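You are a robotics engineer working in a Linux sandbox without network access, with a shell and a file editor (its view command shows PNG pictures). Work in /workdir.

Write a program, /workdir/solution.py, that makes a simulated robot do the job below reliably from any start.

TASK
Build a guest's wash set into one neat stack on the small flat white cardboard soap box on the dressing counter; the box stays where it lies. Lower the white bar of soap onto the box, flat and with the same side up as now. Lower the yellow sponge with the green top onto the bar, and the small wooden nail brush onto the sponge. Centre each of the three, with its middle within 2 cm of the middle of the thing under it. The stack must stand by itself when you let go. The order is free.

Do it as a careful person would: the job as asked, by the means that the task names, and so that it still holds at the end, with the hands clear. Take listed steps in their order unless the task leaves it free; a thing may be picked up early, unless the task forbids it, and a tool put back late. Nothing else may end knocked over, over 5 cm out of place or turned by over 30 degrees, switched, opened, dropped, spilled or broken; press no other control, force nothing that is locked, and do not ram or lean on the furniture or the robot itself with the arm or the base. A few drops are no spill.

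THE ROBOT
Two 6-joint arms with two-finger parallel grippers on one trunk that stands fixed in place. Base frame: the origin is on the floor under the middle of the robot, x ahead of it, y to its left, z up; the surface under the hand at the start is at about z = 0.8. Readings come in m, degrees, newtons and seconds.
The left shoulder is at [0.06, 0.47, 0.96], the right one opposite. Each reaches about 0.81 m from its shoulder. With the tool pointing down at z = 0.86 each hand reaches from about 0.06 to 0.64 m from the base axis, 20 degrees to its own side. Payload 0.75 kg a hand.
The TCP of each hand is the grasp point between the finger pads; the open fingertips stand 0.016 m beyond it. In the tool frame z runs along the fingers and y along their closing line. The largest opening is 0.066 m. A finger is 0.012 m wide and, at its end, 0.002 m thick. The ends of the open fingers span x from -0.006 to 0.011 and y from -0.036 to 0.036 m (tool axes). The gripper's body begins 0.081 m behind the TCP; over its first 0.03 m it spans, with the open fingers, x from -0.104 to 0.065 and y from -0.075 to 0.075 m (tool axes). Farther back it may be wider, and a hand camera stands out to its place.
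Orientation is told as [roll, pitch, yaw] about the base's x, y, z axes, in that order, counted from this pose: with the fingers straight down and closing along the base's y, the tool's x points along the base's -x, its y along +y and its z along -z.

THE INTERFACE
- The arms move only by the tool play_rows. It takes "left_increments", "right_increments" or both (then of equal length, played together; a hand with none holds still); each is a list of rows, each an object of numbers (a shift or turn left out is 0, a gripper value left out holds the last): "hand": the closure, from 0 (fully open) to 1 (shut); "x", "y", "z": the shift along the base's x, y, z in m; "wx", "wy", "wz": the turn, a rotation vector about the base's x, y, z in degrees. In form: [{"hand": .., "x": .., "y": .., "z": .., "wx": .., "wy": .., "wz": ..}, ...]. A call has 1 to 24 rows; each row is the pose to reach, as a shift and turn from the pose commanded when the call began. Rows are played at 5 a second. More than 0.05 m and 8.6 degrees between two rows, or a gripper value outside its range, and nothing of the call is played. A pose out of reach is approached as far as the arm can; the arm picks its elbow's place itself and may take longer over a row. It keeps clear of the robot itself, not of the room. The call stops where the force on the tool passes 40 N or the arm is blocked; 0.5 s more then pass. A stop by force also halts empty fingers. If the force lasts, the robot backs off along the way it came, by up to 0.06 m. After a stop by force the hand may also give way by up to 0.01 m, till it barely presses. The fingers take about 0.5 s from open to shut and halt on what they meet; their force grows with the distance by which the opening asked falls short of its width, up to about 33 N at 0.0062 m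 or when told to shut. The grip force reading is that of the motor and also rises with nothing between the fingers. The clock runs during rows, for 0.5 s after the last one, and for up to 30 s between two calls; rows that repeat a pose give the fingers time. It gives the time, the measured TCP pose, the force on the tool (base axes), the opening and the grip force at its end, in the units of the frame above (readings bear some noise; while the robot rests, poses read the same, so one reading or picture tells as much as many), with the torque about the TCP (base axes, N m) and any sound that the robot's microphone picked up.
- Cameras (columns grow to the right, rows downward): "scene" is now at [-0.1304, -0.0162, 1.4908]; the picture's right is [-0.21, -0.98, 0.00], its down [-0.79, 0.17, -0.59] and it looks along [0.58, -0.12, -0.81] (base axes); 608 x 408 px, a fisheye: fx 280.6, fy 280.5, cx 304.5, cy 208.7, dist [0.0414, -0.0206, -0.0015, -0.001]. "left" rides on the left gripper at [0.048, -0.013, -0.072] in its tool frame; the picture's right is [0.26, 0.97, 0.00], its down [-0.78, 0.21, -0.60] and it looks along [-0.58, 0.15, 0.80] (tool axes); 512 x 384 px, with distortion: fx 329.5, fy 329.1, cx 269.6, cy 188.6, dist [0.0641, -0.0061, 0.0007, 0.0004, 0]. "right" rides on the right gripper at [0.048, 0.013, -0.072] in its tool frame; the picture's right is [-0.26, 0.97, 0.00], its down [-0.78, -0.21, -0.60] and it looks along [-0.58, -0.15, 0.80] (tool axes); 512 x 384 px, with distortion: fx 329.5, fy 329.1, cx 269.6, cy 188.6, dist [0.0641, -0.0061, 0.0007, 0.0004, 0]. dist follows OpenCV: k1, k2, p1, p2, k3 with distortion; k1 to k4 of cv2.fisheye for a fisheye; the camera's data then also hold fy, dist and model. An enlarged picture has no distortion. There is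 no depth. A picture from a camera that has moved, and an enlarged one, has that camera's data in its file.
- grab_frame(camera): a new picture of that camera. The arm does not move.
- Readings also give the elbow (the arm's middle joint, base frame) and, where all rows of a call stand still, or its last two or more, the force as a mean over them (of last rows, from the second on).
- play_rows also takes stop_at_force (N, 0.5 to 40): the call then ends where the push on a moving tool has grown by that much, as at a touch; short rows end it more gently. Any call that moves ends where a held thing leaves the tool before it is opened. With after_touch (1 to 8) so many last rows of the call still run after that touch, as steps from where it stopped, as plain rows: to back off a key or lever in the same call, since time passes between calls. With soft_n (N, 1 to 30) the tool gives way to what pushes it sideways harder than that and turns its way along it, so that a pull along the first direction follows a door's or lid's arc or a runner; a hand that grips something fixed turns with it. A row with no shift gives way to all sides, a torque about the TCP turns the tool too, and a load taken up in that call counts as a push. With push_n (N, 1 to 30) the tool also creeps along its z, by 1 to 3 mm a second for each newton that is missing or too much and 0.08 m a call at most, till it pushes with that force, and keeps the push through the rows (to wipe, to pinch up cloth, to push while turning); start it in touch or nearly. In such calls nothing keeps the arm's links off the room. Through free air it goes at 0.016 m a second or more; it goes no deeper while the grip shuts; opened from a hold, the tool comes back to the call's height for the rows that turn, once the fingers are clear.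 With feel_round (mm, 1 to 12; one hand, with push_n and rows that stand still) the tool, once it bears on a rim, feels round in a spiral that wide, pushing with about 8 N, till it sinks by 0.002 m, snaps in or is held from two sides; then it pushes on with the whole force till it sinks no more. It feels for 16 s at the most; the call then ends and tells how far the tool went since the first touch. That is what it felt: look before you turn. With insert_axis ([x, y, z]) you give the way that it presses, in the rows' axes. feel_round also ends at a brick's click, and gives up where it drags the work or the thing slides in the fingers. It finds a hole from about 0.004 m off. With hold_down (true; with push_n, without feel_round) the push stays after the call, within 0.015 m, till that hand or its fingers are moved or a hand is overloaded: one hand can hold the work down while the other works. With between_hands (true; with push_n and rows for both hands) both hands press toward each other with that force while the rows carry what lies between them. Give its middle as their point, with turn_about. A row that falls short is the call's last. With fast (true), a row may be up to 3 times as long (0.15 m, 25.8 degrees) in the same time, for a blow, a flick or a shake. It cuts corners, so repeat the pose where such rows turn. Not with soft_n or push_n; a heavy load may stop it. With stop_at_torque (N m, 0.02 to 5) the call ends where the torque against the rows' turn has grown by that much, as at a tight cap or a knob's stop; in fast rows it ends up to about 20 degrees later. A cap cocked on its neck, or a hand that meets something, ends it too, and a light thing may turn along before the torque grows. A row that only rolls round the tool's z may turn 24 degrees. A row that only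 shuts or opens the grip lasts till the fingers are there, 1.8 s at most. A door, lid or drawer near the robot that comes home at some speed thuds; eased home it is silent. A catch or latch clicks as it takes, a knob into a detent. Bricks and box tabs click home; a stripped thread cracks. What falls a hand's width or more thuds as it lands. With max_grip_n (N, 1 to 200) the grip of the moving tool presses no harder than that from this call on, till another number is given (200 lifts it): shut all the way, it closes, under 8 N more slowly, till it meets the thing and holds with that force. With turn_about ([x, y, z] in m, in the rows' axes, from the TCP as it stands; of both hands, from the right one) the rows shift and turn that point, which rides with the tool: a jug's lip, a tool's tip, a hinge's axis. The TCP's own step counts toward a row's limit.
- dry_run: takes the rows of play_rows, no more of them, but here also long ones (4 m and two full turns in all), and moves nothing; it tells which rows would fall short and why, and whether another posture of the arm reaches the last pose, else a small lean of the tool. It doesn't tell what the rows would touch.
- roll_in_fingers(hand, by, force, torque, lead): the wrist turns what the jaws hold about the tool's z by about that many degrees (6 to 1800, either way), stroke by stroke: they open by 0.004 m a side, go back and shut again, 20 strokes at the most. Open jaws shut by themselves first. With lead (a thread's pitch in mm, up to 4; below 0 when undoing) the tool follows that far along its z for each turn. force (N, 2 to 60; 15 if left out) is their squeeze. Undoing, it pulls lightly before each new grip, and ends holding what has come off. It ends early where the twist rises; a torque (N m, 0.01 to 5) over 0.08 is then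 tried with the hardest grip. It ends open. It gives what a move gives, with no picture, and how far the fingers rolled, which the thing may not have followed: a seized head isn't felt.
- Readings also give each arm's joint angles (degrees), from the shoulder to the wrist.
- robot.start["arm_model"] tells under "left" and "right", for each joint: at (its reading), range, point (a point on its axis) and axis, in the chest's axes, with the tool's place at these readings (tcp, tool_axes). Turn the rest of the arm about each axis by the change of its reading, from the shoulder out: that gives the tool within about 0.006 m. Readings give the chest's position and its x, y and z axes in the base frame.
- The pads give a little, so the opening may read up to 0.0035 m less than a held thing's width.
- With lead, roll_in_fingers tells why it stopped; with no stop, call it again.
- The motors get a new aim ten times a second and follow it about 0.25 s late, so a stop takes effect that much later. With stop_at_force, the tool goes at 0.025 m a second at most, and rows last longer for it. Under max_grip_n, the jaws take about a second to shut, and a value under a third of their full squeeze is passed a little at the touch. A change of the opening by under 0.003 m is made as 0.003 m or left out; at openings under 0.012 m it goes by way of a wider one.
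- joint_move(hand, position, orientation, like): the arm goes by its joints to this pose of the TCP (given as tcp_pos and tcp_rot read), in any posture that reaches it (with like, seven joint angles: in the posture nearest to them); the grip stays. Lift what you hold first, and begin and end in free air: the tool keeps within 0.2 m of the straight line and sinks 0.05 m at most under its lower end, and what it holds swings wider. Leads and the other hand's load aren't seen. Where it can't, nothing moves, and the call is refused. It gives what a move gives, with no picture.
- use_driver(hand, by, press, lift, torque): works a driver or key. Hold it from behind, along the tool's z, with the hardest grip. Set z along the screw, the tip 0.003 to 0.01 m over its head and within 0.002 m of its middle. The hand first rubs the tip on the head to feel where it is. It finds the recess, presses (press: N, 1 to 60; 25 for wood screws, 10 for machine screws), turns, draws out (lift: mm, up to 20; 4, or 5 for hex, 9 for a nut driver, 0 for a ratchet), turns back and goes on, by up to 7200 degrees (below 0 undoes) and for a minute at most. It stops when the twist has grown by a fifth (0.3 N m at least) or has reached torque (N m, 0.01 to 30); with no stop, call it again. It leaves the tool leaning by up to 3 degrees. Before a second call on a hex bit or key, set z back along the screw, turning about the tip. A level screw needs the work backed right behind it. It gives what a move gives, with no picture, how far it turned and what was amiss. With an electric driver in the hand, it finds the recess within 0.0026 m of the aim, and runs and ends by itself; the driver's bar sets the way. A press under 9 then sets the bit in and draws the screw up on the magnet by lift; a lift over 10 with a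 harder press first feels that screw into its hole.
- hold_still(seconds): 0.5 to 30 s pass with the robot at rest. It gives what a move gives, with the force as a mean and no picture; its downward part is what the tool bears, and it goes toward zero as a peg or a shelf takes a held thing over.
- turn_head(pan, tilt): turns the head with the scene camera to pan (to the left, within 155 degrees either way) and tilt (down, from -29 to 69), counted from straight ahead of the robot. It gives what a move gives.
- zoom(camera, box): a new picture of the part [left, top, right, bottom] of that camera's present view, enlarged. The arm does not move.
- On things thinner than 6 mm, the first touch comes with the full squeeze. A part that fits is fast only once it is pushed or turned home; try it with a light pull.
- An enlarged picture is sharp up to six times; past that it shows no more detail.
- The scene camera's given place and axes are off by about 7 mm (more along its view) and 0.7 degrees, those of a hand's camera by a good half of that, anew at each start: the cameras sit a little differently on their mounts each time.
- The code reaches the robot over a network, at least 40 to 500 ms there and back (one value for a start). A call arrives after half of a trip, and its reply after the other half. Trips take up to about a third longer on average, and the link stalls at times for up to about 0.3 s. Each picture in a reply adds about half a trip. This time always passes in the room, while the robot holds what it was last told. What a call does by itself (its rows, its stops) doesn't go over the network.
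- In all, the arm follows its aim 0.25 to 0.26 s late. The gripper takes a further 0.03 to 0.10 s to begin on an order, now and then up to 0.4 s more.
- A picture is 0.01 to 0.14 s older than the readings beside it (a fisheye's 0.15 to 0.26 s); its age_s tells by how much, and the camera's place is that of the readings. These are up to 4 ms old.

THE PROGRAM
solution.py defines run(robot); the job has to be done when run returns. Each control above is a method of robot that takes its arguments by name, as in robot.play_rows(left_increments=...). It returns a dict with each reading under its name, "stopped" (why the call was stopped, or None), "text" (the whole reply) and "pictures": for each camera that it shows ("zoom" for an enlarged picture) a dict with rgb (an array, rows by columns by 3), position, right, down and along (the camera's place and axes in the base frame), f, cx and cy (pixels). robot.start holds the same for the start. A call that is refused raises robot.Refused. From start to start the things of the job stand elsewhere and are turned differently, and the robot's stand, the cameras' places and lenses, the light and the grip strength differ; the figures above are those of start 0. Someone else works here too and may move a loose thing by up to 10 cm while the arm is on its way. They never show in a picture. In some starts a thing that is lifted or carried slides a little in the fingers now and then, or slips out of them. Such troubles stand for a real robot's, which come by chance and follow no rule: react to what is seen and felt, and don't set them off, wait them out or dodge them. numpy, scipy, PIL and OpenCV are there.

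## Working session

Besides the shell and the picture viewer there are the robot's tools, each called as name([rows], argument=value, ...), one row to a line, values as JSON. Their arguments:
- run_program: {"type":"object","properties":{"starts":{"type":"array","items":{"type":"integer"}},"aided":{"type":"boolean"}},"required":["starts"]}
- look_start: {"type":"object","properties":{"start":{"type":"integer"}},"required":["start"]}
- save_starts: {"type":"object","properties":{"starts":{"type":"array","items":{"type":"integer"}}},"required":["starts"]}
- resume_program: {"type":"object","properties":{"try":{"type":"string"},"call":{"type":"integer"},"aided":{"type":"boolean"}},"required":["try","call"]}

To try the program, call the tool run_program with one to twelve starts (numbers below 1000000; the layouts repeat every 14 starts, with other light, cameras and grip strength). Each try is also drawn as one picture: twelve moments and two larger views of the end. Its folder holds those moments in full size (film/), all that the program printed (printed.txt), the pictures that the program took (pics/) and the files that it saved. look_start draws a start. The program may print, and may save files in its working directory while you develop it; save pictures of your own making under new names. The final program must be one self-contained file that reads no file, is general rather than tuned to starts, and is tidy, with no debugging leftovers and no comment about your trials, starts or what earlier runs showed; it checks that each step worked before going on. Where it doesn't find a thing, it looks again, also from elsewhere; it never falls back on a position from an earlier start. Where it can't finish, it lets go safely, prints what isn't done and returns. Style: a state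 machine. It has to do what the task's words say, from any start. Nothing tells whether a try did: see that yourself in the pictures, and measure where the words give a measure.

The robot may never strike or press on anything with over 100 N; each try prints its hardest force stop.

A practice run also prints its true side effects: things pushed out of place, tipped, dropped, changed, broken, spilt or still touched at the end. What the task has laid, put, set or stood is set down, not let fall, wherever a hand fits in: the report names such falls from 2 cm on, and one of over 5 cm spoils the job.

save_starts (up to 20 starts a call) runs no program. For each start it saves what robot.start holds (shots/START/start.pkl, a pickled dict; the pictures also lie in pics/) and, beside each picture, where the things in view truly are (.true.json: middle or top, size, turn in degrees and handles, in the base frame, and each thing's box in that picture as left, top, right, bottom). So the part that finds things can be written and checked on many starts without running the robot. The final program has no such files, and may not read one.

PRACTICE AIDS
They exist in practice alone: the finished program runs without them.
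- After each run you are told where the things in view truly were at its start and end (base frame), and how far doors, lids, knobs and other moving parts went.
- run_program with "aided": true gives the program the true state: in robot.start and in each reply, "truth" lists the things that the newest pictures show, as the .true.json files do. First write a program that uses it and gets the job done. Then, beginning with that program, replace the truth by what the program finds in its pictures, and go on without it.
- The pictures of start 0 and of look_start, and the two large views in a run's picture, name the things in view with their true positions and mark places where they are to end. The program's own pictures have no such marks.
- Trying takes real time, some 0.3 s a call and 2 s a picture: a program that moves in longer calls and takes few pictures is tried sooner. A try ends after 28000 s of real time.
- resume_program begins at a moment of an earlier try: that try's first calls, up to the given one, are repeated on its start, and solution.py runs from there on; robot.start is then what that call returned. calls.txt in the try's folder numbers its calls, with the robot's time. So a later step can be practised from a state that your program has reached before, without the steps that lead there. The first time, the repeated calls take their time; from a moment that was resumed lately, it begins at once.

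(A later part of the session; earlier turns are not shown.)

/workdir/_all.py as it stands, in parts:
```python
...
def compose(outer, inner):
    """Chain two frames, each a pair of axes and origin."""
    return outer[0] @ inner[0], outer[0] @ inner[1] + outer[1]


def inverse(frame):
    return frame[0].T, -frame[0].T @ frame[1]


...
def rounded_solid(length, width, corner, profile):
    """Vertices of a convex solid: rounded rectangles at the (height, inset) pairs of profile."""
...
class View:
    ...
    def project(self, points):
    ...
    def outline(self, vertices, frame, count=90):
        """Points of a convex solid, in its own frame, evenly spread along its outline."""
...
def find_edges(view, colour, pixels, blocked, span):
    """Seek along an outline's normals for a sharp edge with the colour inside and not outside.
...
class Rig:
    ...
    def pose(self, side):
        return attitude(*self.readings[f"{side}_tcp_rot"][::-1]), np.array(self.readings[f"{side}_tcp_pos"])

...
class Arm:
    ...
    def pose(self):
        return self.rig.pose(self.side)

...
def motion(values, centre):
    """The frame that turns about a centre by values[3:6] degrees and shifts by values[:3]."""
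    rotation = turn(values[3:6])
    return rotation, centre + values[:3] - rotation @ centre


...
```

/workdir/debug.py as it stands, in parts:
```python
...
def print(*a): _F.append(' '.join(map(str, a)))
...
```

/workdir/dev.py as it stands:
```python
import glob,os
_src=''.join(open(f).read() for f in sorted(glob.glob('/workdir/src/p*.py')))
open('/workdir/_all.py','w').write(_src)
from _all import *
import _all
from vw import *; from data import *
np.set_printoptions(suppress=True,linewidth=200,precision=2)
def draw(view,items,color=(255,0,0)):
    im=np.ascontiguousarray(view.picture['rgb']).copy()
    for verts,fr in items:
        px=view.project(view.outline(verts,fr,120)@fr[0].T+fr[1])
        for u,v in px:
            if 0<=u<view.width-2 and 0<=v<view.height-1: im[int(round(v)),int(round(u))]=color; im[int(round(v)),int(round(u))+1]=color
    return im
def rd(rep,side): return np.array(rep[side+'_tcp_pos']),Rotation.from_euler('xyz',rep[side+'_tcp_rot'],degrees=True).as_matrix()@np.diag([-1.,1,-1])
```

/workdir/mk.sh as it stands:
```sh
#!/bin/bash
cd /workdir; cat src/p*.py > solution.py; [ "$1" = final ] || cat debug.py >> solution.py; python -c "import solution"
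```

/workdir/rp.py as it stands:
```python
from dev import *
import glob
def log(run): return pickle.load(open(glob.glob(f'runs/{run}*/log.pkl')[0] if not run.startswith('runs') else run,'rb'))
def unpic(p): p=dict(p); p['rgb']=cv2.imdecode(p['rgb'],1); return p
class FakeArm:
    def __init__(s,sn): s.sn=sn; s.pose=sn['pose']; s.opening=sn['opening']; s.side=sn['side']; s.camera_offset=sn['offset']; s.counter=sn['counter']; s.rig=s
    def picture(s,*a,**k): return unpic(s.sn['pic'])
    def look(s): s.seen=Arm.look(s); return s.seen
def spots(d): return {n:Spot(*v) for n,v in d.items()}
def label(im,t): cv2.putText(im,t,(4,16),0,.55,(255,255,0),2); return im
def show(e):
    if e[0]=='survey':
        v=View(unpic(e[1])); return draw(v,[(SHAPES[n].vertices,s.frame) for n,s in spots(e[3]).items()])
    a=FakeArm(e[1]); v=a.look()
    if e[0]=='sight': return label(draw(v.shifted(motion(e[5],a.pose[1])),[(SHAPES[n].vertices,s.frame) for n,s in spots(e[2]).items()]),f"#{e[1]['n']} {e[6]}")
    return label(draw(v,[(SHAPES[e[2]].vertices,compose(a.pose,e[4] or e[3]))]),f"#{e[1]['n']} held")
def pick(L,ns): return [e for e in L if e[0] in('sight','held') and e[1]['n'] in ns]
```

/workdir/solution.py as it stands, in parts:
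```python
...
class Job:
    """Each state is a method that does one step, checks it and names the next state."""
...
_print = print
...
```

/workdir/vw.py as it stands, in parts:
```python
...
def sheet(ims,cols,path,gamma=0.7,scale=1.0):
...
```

```bash
cd /workdir && cat > t_soap.py <<'E'
from rp import *
from scipy.optimize import least_squares
from scipy.sparse import lil_matrix
def solid(q):
    a,b,p,r=q[0]/2000,q[1]/2000,q[2],q[3]
    sp=lambda v,e:np.sign(v)*np.abs(v)**e
    la,lo=np.meshgrid(np.radians(np.linspace(-90,90,19)),np.radians(np.arange(0,360,7.5)))
    return np.stack([a*sp(np.cos(la),r)*sp(np.cos(lo),p),b*sp(np.cos(la),r)*sp(np.sin(lo),p),0.015+0.015*sp(np.sin(la),r)],-1).reshape(-1,3)
its=[]
for r in ['007_start7','008_start3','008_start5','008_start6','008_start7']:
    E=[e for e in log(r) if e[0]=='sight' and tuple(e[2])==('soap',) and e[6] and max(e[6])>.7]
    for e in E[::2]:
        a=FakeArm(e[1]); v=a.look(); sp=spots(e[2])['soap']; c=a.pose[1]
        its.append([v,(lambda x,sp=sp,c=c:compose(inverse(motion(x,c)),sp.frame)),e[5].copy(),np.array([.01]*3+[3]*3),e[5].copy(),r])
print(len(its))
q=np.array([87,57,.6,.7])
for span in (6,4,3):
    obs=[]; V=solid(q)
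    for v,f,x,sg,x0,_ in its:
        fr=f(x); px=v.project(v.outline(V,fr)@fr[0].T+fr[1]); nr,m,st,ok=find_edges(v,'white',px,v.hidden,span); obs.append((px+nr*m[:,None])[ok&(st>.3)])
    def res(z):
        V=solid(z[:4]); out=[]
        for j,(v,f,_,sg,x0,_) in enumerate(its):
            x=z[4+6*j:][:6]; fr=f(x0+x*sg); P=v.project(V@fr[0].T+fr[1]); P=P[cv2.convexHull(P.astype('f4'),returnPoints=False).ravel()]
            E=np.roll(P,-1,0)-P; N=E[:,::-1]*[1,-1]/np.linalg.norm(E,axis=1)[:,None]
            out+=[((obs[j][:,None]-P)*N).sum(2).max(1),x*0.5]
        return np.concatenate(out+[(z[:2]-[87,57])*[30,1]])
    z=np.r_[q,np.ravel([(i[2]-i[4])/i[3] for i in its])]; S=lil_matrix((len(res(z)),len(z))); S[:,:4]=1; r=0
    for j in range(len(its)): S[r:r+len(obs[j])+6,4+6*j:4+6*j+6]=1; r+=len(obs[j])+6
    sol=least_squares(res,z,loss='soft_l1',f_scale=.7,jac_sparsity=S,x_scale='jac',max_nfev=20,diff_step=1e-3)
    q=sol.x[:4]
    for j,i in enumerate(its): i[2]=i[4]+sol.x[4+6*j:][:6]*i[3]
    print(q,np.median(np.abs(sol.fun)))
for i in its[:40]: print(i[5],i[4][:3]*1e3,i[4][3:],'->',i[2][:3]*1e3,i[2][3:])
sheet([draw(v,[(solid(q),f(x))]) for v,f,x,*_ in its[2::9][:6]],3,'v/a.png',0.9,1.0)
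E
time python t_soap.py
```

```text
56
[87.   55.08  0.61  0.74] 0.7111457597495979
[87.   55.05  0.61  0.74] 0.6886166346257442
[87.   55.05  0.61  0.73] 0.6935007933513928
007_start7 [-15.51   7.92  -2.73] [ 0.36  1.52 -1.06] -> [-28.06  -0.81  -8.46] [ 6.06 -6.44 -0.3 ]
007_start7 [-14.99  10.14  -2.87] [-1.23  1.72 -1.38] -> [-10.72   4.01  -6.07] [ 4.28  5.38 -1.34]
007_start7 [-15.44  10.24  -2.87] [-1.88  1.56 -1.51] -> [-12.9    5.36  -5.42] [ 2.97  3.88 -1.12]
007_start7 [-15.73   9.41  -2.64] [-1.15  1.25 -1.53] -> [-14.01   5.83  -5.02] [ 3.57  3.13 -1.11]
007_start7 [-15.82   8.75  -2.53] [-0.6   0.89 -1.68] -> [-14.52   5.28  -4.71] [ 4.75  2.51 -1.  ]
007_start7 [-15.84   8.56  -2.67] [-0.27  0.8  -1.73] -> [-15.72   4.88  -4.5 ] [ 6.69  0.89 -1.62]
007_start7 [-15.51   8.55  -2.6 ] [ 0.06  0.64 -1.85] -> [-15.99   5.84  -4.33] [ 6.76 -0.33 -1.06]
007_start7 [-15.75   8.32  -2.5 ] [-0.07  0.41 -1.87] -> [-15.52   6.24  -4.22] [ 6.01  0.67 -1.28]
007_start7 [-15.17   8.58  -3.09] [ 0.01  1.73 -1.37] -> [-8.61  3.5  -6.23] [ 3.69  6.39 -1.51]
007_start7 [-15.76   8.79  -2.67] [-0.67  1.12 -1.52] -> [-14.5    4.75  -4.68] [ 4.97  2.57 -1.13]
007_start7 [-15.82   8.49  -2.4 ] [-0.02  0.78 -1.75] -> [-14.44   5.67  -4.85] [ 4.56  2.5  -1.1 ]
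007_start7 [-15.69   8.22  -2.53] [ 0.21  0.51 -1.87] -> [-15.82   6.09  -4.07] [ 5.15  0.12 -1.43]
007_start7 [-16.17   8.23  -2.63] [ 0.2   0.38 -1.93] -> [-16.69   5.33  -4.13] [ 6.43 -0.57 -1.28]
007_start7 [-15.86   8.27  -2.42] [ 0.17  0.16 -2.04] -> [-15.42   6.34  -4.38] [ 5.6   0.77 -1.31]
007_start7 [-14.64   9.    -2.85] [-0.25  1.99 -1.29] -> [-7.16  3.04 -6.16] [ 4.15  7.37 -1.48]
007_start7 [-15.19   9.17  -2.67] [-0.69  1.51 -1.41] -> [-13.21   4.69  -5.35] [ 4.43  3.52 -1.15]
007_start7 [-15.82   8.6   -2.34] [-0.16  0.96 -1.61] -> [-13.89   5.07  -4.61] [ 4.78  3.24 -1.16]
007_start7 [-16.28   8.23  -2.47] [ 0.26  0.46 -1.74] -> [-14.09   4.21  -4.74] [ 6.47  3.29 -1.31]
007_start7 [-16.29   7.92  -2.64] [ 0.67 -0.01 -1.76] -> [-14.82   4.89  -4.87] [ 5.96  2.   -1.31]
008_start3 [-10.02   6.95  -1.63] [0.76 0.37 3.21] -> [-2.93 10.47 -4.28] [-1.54  5.22  3.51]
008_start3 [-10.36   7.64  -1.44] [ 1.02 -0.17  3.09] -> [-7.23  9.84 -4.45] [-1.03  2.94  3.4 ]
008_start3 [-10.66   8.2   -1.05] [ 1.7  -1.03  2.92] -> [-7.77  9.38 -4.01] [0.42 2.67 3.6 ]
008_start3 [-10.93   7.75  -0.92] [ 2.28 -1.5   2.93] -> [-7.63  9.12 -4.11] [0.78 2.76 3.58]
008_start3 [-10.88   8.43  -0.99] [ 2.99 -1.53  2.97] -> [-9.24  9.54 -3.65] [1.01 1.41 3.5 ]
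008_start3 [-10.27   9.36  -0.38] [ 4.22 -1.69  2.9 ] -> [-8.84 10.66 -3.56] [0.2  1.94 3.39]
008_start3 [-14.71  14.86   8.49] [0.25 1.09 2.64] -> [-16.82  27.33   0.84] [-7.74  0.17  3.11]
008_start3 [-10.64  18.6    8.05] [-1.76  3.32  2.35] -> [-15.41  18.86   6.57] [-2.12 -2.14  2.34]
008_start3 [-9.28 20.24  8.61] [-2.83  4.68  2.61] -> [-9.02 21.86  5.6 ] [-6.64  9.81  3.56]
008_start3 [-8.57 20.98  8.32] [-3.32  5.71  3.04] -> [-9.62 21.07  6.69] [-3.56  2.61  3.05]
008_start3 [-7.42 21.14  8.3 ] [-4.06  7.56  3.33] -> [-8.72 20.84  6.37] [-3.66  5.43  3.04]
008_start3 [-8.18 21.19  8.46] [-4.39  8.58  3.62] -> [-8.69 20.63  6.32] [-3.31  8.81  3.03]
008_start3 [-7.77 21.41  8.34] [-4.63  9.6   3.85] -> [-8.44 20.77  6.2 ] [-3.14  8.8   3.07]
008_start5 [ 7.23 -1.06  0.06] [ 0.84 -0.67 -3.05] -> [14.35  1.82 -4.6 ] [-0.88  4.13 -2.36]
008_start5 [ 7.75 -1.23 -0.22] [ 1.19 -0.91 -3.29] -> [12.65 -2.23 -3.83] [ 2.51  3.85 -2.63]
008_start5 [ 7.38 -2.81 -0.12] [ 3.13 -1.78 -3.59] -> [10.63 -1.55 -2.96] [ 1.44  2.17 -2.93]
008_start5 [ 8.25 -2.9   0.2 ] [ 5.04 -1.67 -3.69] -> [ 9.86 -2.34 -2.73] [ 4.29  1.49 -2.73]
008_start5 [10.13 -1.09 -2.62] [-0.21  0.2  -1.03] -> [ 2.35 -7.56 -4.91] [ 4.14 -5.05 -1.51]
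008_start5 [ 9.53 -1.76 -2.21] [-0.13  0.76 -0.98] -> [ 7.05 -4.43 -4.53] [ 2.49 -1.78 -1.49]
008_start5 [10.05 -1.43 -2.35] [-0.42  2.61 -1.01] -> [ 7.42 -3.43 -4.66] [ 1.88 -0.84 -1.49]
008_start5 [ 8.91 -1.5  -2.4 ] [-0.96  4.04 -1.04] -> [ 7.04 -2.59 -4.47] [ 0.97 -1.5  -1.38]
real	0m10.926s
user	0m10.400s
sys	0m0.660s
```

View /workdir/v/a.png

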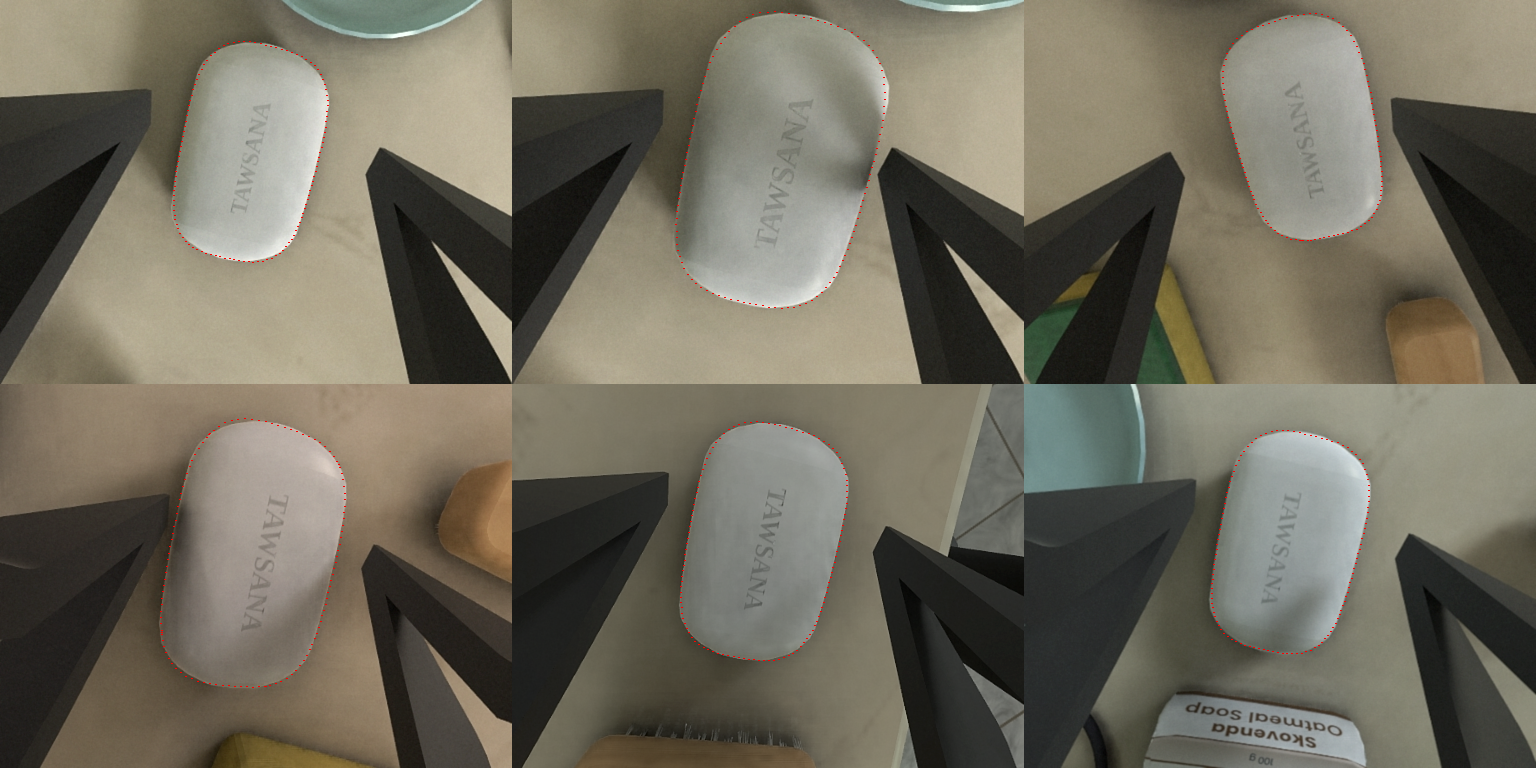

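```bash
cd /workdir && cat > t_soap.py <<'E'
from rp import *
from scipy.optimize import least_squares
from scipy.sparse import lil_matrix
import sys
sp=lambda v,e:np.sign(v)*np.abs(v)**e
LA=np.radians(np.arange(-90,91,15))
def ring(a,b,r): return rounded_solid(a,b,r,[(0,0)])[:,:2]
def A(q):
    R=ring(q[0]/1e3,q[1]/1e3,q[2]/1e3)
    return np.vstack([np.c_[R*np.cos(l)**abs(q[3]/30) if abs(l)<1.57 else R*0,np.full(len(R),.015+.015*sp(np.sin(l),q[4]/30))] for l in LA])
def B(q): return rounded_solid(q[0]/1e3,q[1]/1e3,q[2]/1e3,[(.015+.015*sp(np.sin(l),q[4]/30),q[3]/1e3*(1-np.cos(l))) for l in LA])
def C(q):
    h=q[4]/1e3
    return rounded_solid(q[0]/1e3,q[1]/1e3,q[2]/1e3,[(.015+s*(.015-h+h*np.sin(l)),q[3]/1e3*(1-np.cos(l))) for l in LA[6:] for s in (1,-1)])
base=[]
for r in ['007_start7','008_start3','008_start5','008_start6','008_start7']:
    E=[e for e in log(r) if e[0]=='sight' and tuple(e[2])==('soap',) and e[6] and max(e[6])>.7]
    for e in E[:14:2]+E[20:30:3]:
        a=FakeArm(e[1]); v=a.look(); s=spots(e[2])['soap']; c=a.pose[1]
        base.append([v,(lambda x,s=s,c=c:compose(inverse(motion(x,c)),s.frame)),e[5].copy(),np.array([.01]*3+[3]*3),e[5].copy()*[1,1,1,0,0,1],r])
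for solid,q in ((A,[87,57,22,20,25]),(B,[87,57,24,12,28]),(C,[87,57,24,12,12])):
  its=[list(i) for i in base]; q=np.array(q,float); n=len(q)
  for span in (6,4,3):
    obs=[]; V=solid(q)
    for v,f,x,sg,x0,_ in its:
        fr=f(x); px=v.project(v.outline(V,fr)@fr[0].T+fr[1]); nr,m,st,ok=find_edges(v,'white',px,v.hidden,span); obs.append((px+nr*m[:,None])[ok&(st>.3)])
    def res(z):
        V=solid(z[:n]); out=[]
        for j,(v,f,_,sg,x0,_) in enumerate(its):
            x=z[n+6*j:][:6]; fr=f(x0+x*sg); P=v.project(V@fr[0].T+fr[1]); P=P[cv2.convexHull(P.astype('f4'),returnPoints=False).ravel()]
            E=np.roll(P,-1,0)-P; N=E[:,::-1]*[1,-1]/np.linalg.norm(E,axis=1)[:,None]
            out+=[((obs[j][:,None]-P)*N).sum(2).max(1),x*0.5]
        return np.concatenate(out+[(z[:2]-[87,57])*[30,1]])
    z=np.r_[q,np.ravel([(i[2]-i[4])/i[3] for i in its])]; S=lil_matrix((len(res(z)),len(z))); S[:,:n]=1; r=0
    for j in range(len(its)): S[r:r+len(obs[j])+6,n+6*j:n+6*j+6]=1; r+=len(obs[j])+6
    sol=least_squares(res,z,loss='soft_l1',f_scale=.5,jac_sparsity=S,x_scale='jac',max_nfev=40,diff_step=1e-3)
    q=sol.x[:n]
    for j,i in enumerate(its): i[2]=i[4]+sol.x[n+6*j:][:6]*i[3]
  print(solid.__name__,q,np.median(np.abs(sol.fun)),sol.cost,np.std([i[2][3:5] for i in its],axis=0))
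  pickle.dump([(i[5],i[2]) for i in its],open(f'soap{solid.__name__}.pkl','wb'))
E
time python t_soap.py
```

```text
A [87.   54.03 22.52 37.02  5.6 ] 0.49393523943227 650.3655832474894 [3.95 2.96]
B [87.   54.84 22.92 11.57 28.07] 0.49443350896232907 635.3995485196131 [3.92 2.48]
C [87.   54.55 22.82  7.63  9.56] 0.4928084138015083 623.4204350660624 [3.51 2.3 ]/workdir/t_soap.py:5: RuntimeWarning: divide by zero encountered in scalar power
  sp=lambda v,e:np.sign(v)*np.abs(v)**e
/workdir/t_soap.py:5: RuntimeWarning: invalid value encountered in scalar multiply
  sp=lambda v,e:np.sign(v)*np.abs(v)**e

real	0m31.265s
user	0m30.940s
sys	0m0.488s
```

```bash
cd /workdir && python - <<'E'
from rp import *
ims=[]
for r in ['008_start3','008_start5','008_start7']:
    E=[e for e in log(r) if e[0]=='sight' and tuple(e[2])==('box','soap')]
    ims+=[unpic(E[1][1]['pic'])['rgb'],unpic(E[3][1]['pic'])['rgb']]
sheet(ims[0::2]+ims[1::2],3,'v/a.png',1.0,1.0)
E
```

```text
(no output)
```

View /workdir/v/a.png

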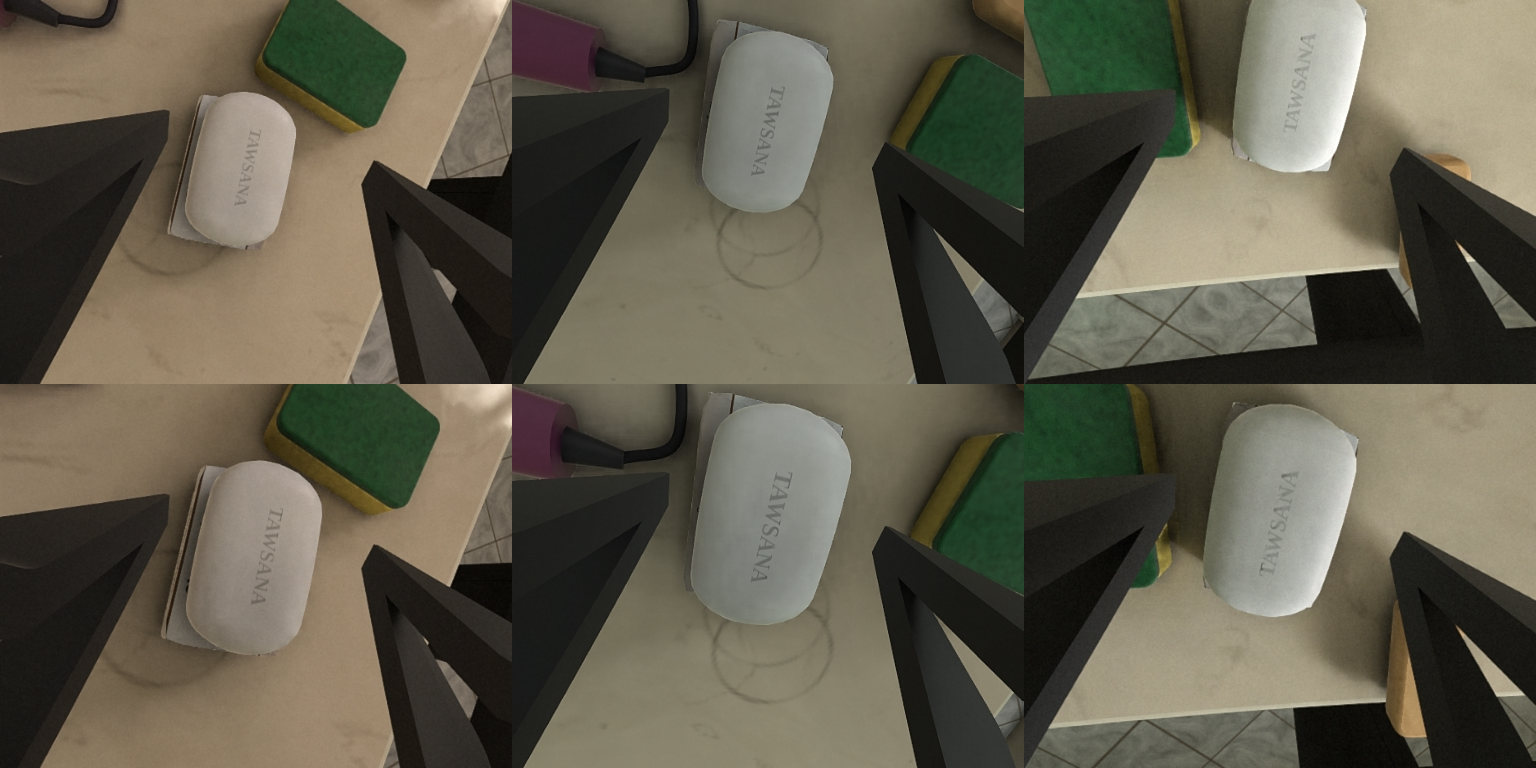

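```bash
cd /workdir && for r in 007_start7 008_start3 008_start5 008_start6 008_start7; do echo == $r; awk '/MOVE/{m=$2" "$3" "$4} /  hov/{h=h" | "$0} /^RELEASE/{gsub(/  +/," ",h); gsub(/hov/,"",h); print m, substr(h,1,260); h=""}' runs/$r/log.txt; done; grep -A22 "^LOWER" runs/008_start5/log.txt | head -24 | cut -c1-150
```

```text
== 007_start7
soap left 28 
sponge left 20 
brush left 20 
== 008_start3
soap right 20  |  [-0.9 -0.5 1.4] [-0.3 -1.9 -1.3] |  [-1. -0.6 1.2] [-0.4 -1.9 -1.3] |  [-1.3 -0.9 1.1] [-0.4 -2. -1.5] |  [ 0.3 -0.2 2.3] [-0.6 -1.9 -1.1]
soap left 28  |  [-0. 0.7 8.5] [-0.4 -1.2 -0.3]
sponge left 35  |  [-0.9 1. 6.9] [0.2 0.7 0.2] |  [-0.2 0. 7.5] [-0.1 1.2 -0.1]
brush right 20  |  [-0.3 -0.3 9.1] [-0.2 -0.4 -0.4]
brush left 20  |  [ 0.1 -0. 10.1] [-0. -0.2 0. ]
== 008_start5
soap right 20  |  [0.3 0.2 6.8] [-0.3 -0.7 -0.2]
soap left 28  |  [-0.4 1.1 8.8] [-0.6 3.4 -1.9] |  [-0.4 -0.8 9.3] [-1.1 4.2 -2.2]
sponge left 20  |  [ 0.1 -0.2 7.1] [0.2 0.2 0.3]
brush left 20  |  [0.8 0.3 6.2] [ 0.2 -0.1 -0.4]
== 008_start6
soap right 28  |  [-35.3 -19. 3.7] [16.1 0.3 -0.7] |  [-26.7 -14.3 1.9] [11.5 0.7 0.2] |  [-17.7 -10.4 -2.1] [7. 1.4 1.3] |  [-9.2 -5. -1.3] [2.2 2.3 2. ] |  [-1.1 -0.4 -1. ] [1.4 3.5 4.2]
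soap left 28  |  [-0.3 0.6 7.5] [-0.1 -1. 0.1]
sponge left 20  |  [ 0.6 -0.2 10.6] [-0.1 0.1 0.1]
sponge left 28  |  [-0.8 0.6 6.3] [-0.4 -1.2 -0.7]
== 008_start7
soap left 28  |  [-0.6 0.5 7.9] [-0.3 -0.8 -0.2]
sponge left 20  |  [-1.5 2.2 6.3] [-0.2 -0.6 -0.2] |  [-0.2 0.2 5.5] [ 0.1 -0.2 0.3]
brush left 20  |  [-0.5 0.6 8.7] [-0.4 0.2 -0.6]
LOWER #42 t 56.3
   #44 held soap w 0.0526 grip 32.6 (array([ 0.5,  0.2, -0. ]), array([-0. , -0.2, -0.8])) soap(359,-71,825,y88,t7) box(497,147,817,y102,t0) sponge(36
  hov [0.3 0.2 6.8] [-0.3 -0.7 -0.2]
  low [0.8 0.5 6.6] 2.7 [-3.7, -4.4, 2.5]
  low [0.6 0.5 5.8] 4.9 [2.9, 3.0, 5.5]
  low [ 0.1 -0.7  1.6] 3.7 [-1.8, -2.4, 3.1]
  low [-0.7 -1.6 -2.2] 2.9 [-7.5, -7.9, 3.2]
  low [-0.7 -1.6 -2.4] 5.7 [1.3, 1.3, 7.0]
RELEASE #51 t 65.5
   #52 held soap w 0.0526 grip 32.0 (array([-0.2, -0.2,  0.4]), array([ 0.1, -0.1,  0.2])) soap(360,-71,815,y87,t7) box(497,147,817,y102,t0) sponge(36
   #54 held soap w 0.0658 grip 0.0 (array([ 0.5, -1.2,  0. ]), array([1.3, 1.7, 0.1])) soap(358,-71,815,y87,t0) box(497,147,817,y102,t0) sponge(361,99
  up [-0.2 -0.3 -0.6]
  up [ 0.3 -0.8 -0.2]
  up [1.2 0.5 7. ]
  up [ 1.1  1.2 15. ]
  up [ 0.   0.5 27.6]
  up [-0.3  0.1 38. ]
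RETREAT #60 t 75.2
SURVEY #62 t 80.6
   seen box(514,148,800,y102) soap(368,-71,800,y86) sponge(373,101,800,y0) brush(381,30,800,y-1) | true soap(358,-71,815,y87,t0) box(497,147,817,y102,
PLAN #65 t 80.6
  MOVE soap left 28 (368,-71,800,y86) (514,148,834,y102)
AIM #65 t 80.6
--
```

```bash
cd /workdir && cat > exp10.py <<'E'

def _exp(robot):
    job = Job(robot); arm = job.arms['left']
    rows = [dict(x=0.03 * k) for k in range(1, 16)] + [dict(x=0.45, y=0.03 * k) for k in range(1, 4)]
    def odd(r): _print({k: v for k, v in r.items() if k not in ('pictures', 'text') and not k.startswith(('right', 'chest', 'left_joint', 'left_elb', 'head'))}, '|', r['text'][:260])
    odd(robot.dry_run(left_increments=rows))
    odd(robot.play_rows(left_increments=rows))
    odd(robot.play_rows(left_increments=[dict(x=-0.02), dict(x=-0.04), dict(x=-0.04)]))
_run = _exp
E
./mk.sh && cat exp10.py >> solution.py
```

```text
(no output)
```

run_program(starts=[0], aided=true)

```text
start 0: the program ran to its end; ended at 3 s after 3 calls; force stops 0; side effects: none; picture: runs/015_start0/film.png
truly, at the start (base frame, m): bar of soap middle [0.478, 0.004, 0.815], turned 0.0 degrees; soap box middle [0.483, 0.173, 0.817], turned -104.0 degrees; sponge middle [0.364, 0.212, 0.816]; nail brush middle [0.344, 0.008, 0.817], turned 0.0 degrees; silver bangle middle [0.585, -0.135, 0.806], turned -90.0 degrees; powder brush middle [0.65, 0.39, 0.873], turned -90.0 degrees; dryer switch middle [0.652, 0.171, 0.847], slid to -0.0 (shut 0.0, open 0.014); gold ring middle [0.62, -0.02, 0.807], turned -90.0 degrees; trinket dish middle [0.62, -0.02, 0.809], turned -90.0 degrees; wide counter drawer middle [0.491, -0.19, 0.685], slid to 0.0 (shut 0.0, open 0.41); top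 middle drawer middle [0.492, 0.28, 0.667], slid to 0.0 (shut 0.0, open 0.41)
truly, at the end (base frame, m): bar of soap middle [0.478, 0.004, 0.815], turned 0.0 degrees; soap box middle [0.483, 0.173, 0.817], turned -104.0 degrees; sponge middle [0.364, 0.212, 0.816]; nail brush middle [0.344, 0.008, 0.817], turned 0.0 degrees; powder brush middle [0.65, 0.39, 0.873], turned -90.0 degrees; dryer switch middle [0.652, 0.171, 0.847], slid to -0.0 (shut 0.0, open 0.014); plum hair dryer middle [0.687, 0.227, 0.833], turned -90.0 degrees; silver bangle middle [0.585, -0.135, 0.806], turned -90.0 degrees; gold ring middle [0.62, -0.02, 0.807], turned -90.0 degrees; trinket dish middle [0.62, -0.02, 0.809], turned -90.0 degrees; top middle drawer middle [0.492, 0.28, 0.667], slid to 0.0 (shut 0.0, open 0.41); wide counter drawer middle [0.491, -0.19, 0.685], slid to 0.0 (shut 0.0, open 0.41)
truly, parts that move: dryer switch slides from 0 (shut) to 14 (open) mm: -0 at the start, -0 to -0 on the way, -0 at the end; wide counter drawer slides from 0 (shut) to 410 (open) mm: 0 at the start, 0 to 0 on the way, 0 at the end; top middle drawer slides from 0 (shut) to 410 (open) mm: 0 at the start, 0 to 0 on the way, 0 at the end
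ce: 0.0
left_joint angles: [24.9, 44.8, 0.0, 16.3, 0.0, 119.1, 24.8]
lef
{'stopped': None, 'clock': 3.3, 'left_tcp_pos': [0.492, 0.2541, 1.0599], 'left_tcp_rot': [1.0, 2.0, -0.1], 'left_ft_force': [25.7, -12.6, 10.7], 'left_moment': [0.21, 0.37, -0.04], 'left_gripper_width': 0.0659, 'left_grip_force': 0.1, "left joints allow a turn about the tool's z of": [200.0, -140.0], 'truth': [{'name': 'bar of soap', 'centre': [0.478, 0.004, 0.815], 'size': [0.087, 0.057, 0.03], 'yaw': 0.0, 'tilt': 0, 'foot_top_z': [0.8, 0.83]}, {'name': 'soap box', 'centre': [0.483, 0.173, 0.817], 'size': [0.092, 0.062, 0.034], 'yaw': -104.0, 'tilt': 0, 'foot_top_z': [0.8, 0.834]}, {'name': 'sponge', 'centre': [0.364, 0.212, 0.816], 'corners': [[0.409, 0.182, 0.829], [0.409, 0.242, 0.803], [0.319, 0.242, 0.803], [0.319, 0.182, 0.803]], 'top_z': 0.832}, {'name': 'nail brush', 'centre': [0.344, 0.008, 0.817], 'size': [0.095, 0.036, 0.034], 'yaw': 0.0, 'tilt': 0, 'foot_top_z': [0.8, 0.834]}, {'name': 'powder brush', 'centre': [0.65, 0.39, 0.873], 'size': [0.048, 0.048, 0.146], 'yaw': -90.0, 'tilt': 0, 'foot_top_z': [0.8, 0.946]}, {'name': 'dryer switch', 'centre': [0.652, 0.171, 0.847], 'handles': [[0.652, 0.171, 0.848]], 'moves': 'slides', 'axis': [1.0, 0.0, 0.0], 'now': -0.0, 'shut_open': [0.0, 0.014]}, {'name': 'plum hair dryer', 'centre': [0.687, 0.227, 0.833], 'size': [0.213, 0.205, 0.08], 'yaw': -90.0, 'tilt': 6, 'foot_top_z': [0.782, 0.883]}, {'name': 'silver bangle', 'centre': [0.585, -0.135, 0.806], 'size': [0.07, 0.07, 0.012], 'yaw': -90.0, 'tilt': 0, 'foot_top_z': [0.8, 0.812]}, {'name': 'gold ring', 'centre': [0.62, -0.02, 0.807], 'size': [0.024, 0.024, 0.007], 'yaw': -90.0, 'tilt': 0, 'foot_top_z': [0.804, 0.811]}, {'name': 'trinket dish', 'centre': [0.62, -0.02, 0.809], 'size': [0.132, 0.129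, 0.019], 'yaw': -90.0, 'tilt': 0, 'foot_top_z': [0.8, 0.819]}, {'name': 'top middle drawer', 'centre': [0.492, 0.28, 0.667], 'handles': [[0.259, 0.28, 0.684]], 'moves': 'slides', 'axis': [-1.0, 0.0, 0.0], 'now': 0.0, 'shut_open': [0.0, 0.41]}, {'name': 'wide counter drawer', 'centre': [0.491, -0.19, 0.685], 'handles': [[0.259, -0.19, 0.701]], 'moves': 'slides', 'axis': [-1.0, 0.0, 0.0], 'now': 0.0, 'shut_open': [0.0, 0.41]}]} | clock: 3.3
left_tcp_pos: [0.492, 0.2541, 1.0599]
left_tcp_rot: [1.0, 2.0, -0.1]
left_ft_force: [25.7, -12.6, 10.7]
left_moment: [0.21, 0.37, -0.04]
left_gripper_width: 0.0659
left_grip_force: 0.1
left_joint angles: [26.5, 29.2, 0.0, 48.0, 0.0, 105.1, 26.4]
lef
```

```bash
cd /workdir && cat runs/015_start0/printed.txt | sed "s/'truth': \[.*\]}/TRUTH/" | cut -c1-700 | grep -v "^left_\|^lef$"; cat runs/015_start0/calls.txt
```

```text
{'stopped': None, 'left hand would fall short': 'row 7, 8, 9, 10, 11, 12, 13, 14, 15, 16, 17, 18 (row 7: the arm is stretched; short by 0.015 m and 0.0 degrees; no clear posture reaches the last pose from here)', TRUTH | left hand would fall short: row 7, 8, 9, 10, 11, 12, 13, 14, 15, 16, 17, 18 (row 7: the arm is stretched; short by 0.015 m and 0.0 degrees; no clear posture reaches the last pose from here)
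{'stopped': None, 'clock': 2.1, 'left_tcp_pos': [0.5279, 0.2533, 1.0758], 'left_tcp_rot': [0.1, 0.2, 0.0], 'left_ft_force': [-13.2, 5.8, -5.7], 'left_moment': [-0.13, -0.36, 0.06], 'left_gripper_width': 0.0659, 'left_grip_force': 0.0, 'left hand out of reach, approached as far as the arm can': 'row 7 (row 7: the arm is stretched; short by 0.017 m and 0.0 degrees)', "left joints allow a turn about the tool's z of": [200.0, -150.0], TRUTH | clock: 2.1
{'stopped': None, 'clock': 3.3, 'left_tcp_pos': [0.492, 0.2541, 1.0599], 'left_tcp_rot': [1.0, 2.0, -0.1], 'left_ft_force': [25.7, -12.6, 10.7], 'left_moment': [0.21, 0.37, -0.04], 'left_gripper_width': 0.0659, 'left_grip_force': 0.1, "left joints allow a turn about the tool's z of": [200.0, -140.0], TRUTH | clock: 3.3

1 0.1 s dry_run
2 2.1 s play_rows
3 3.3 s play_rows
```

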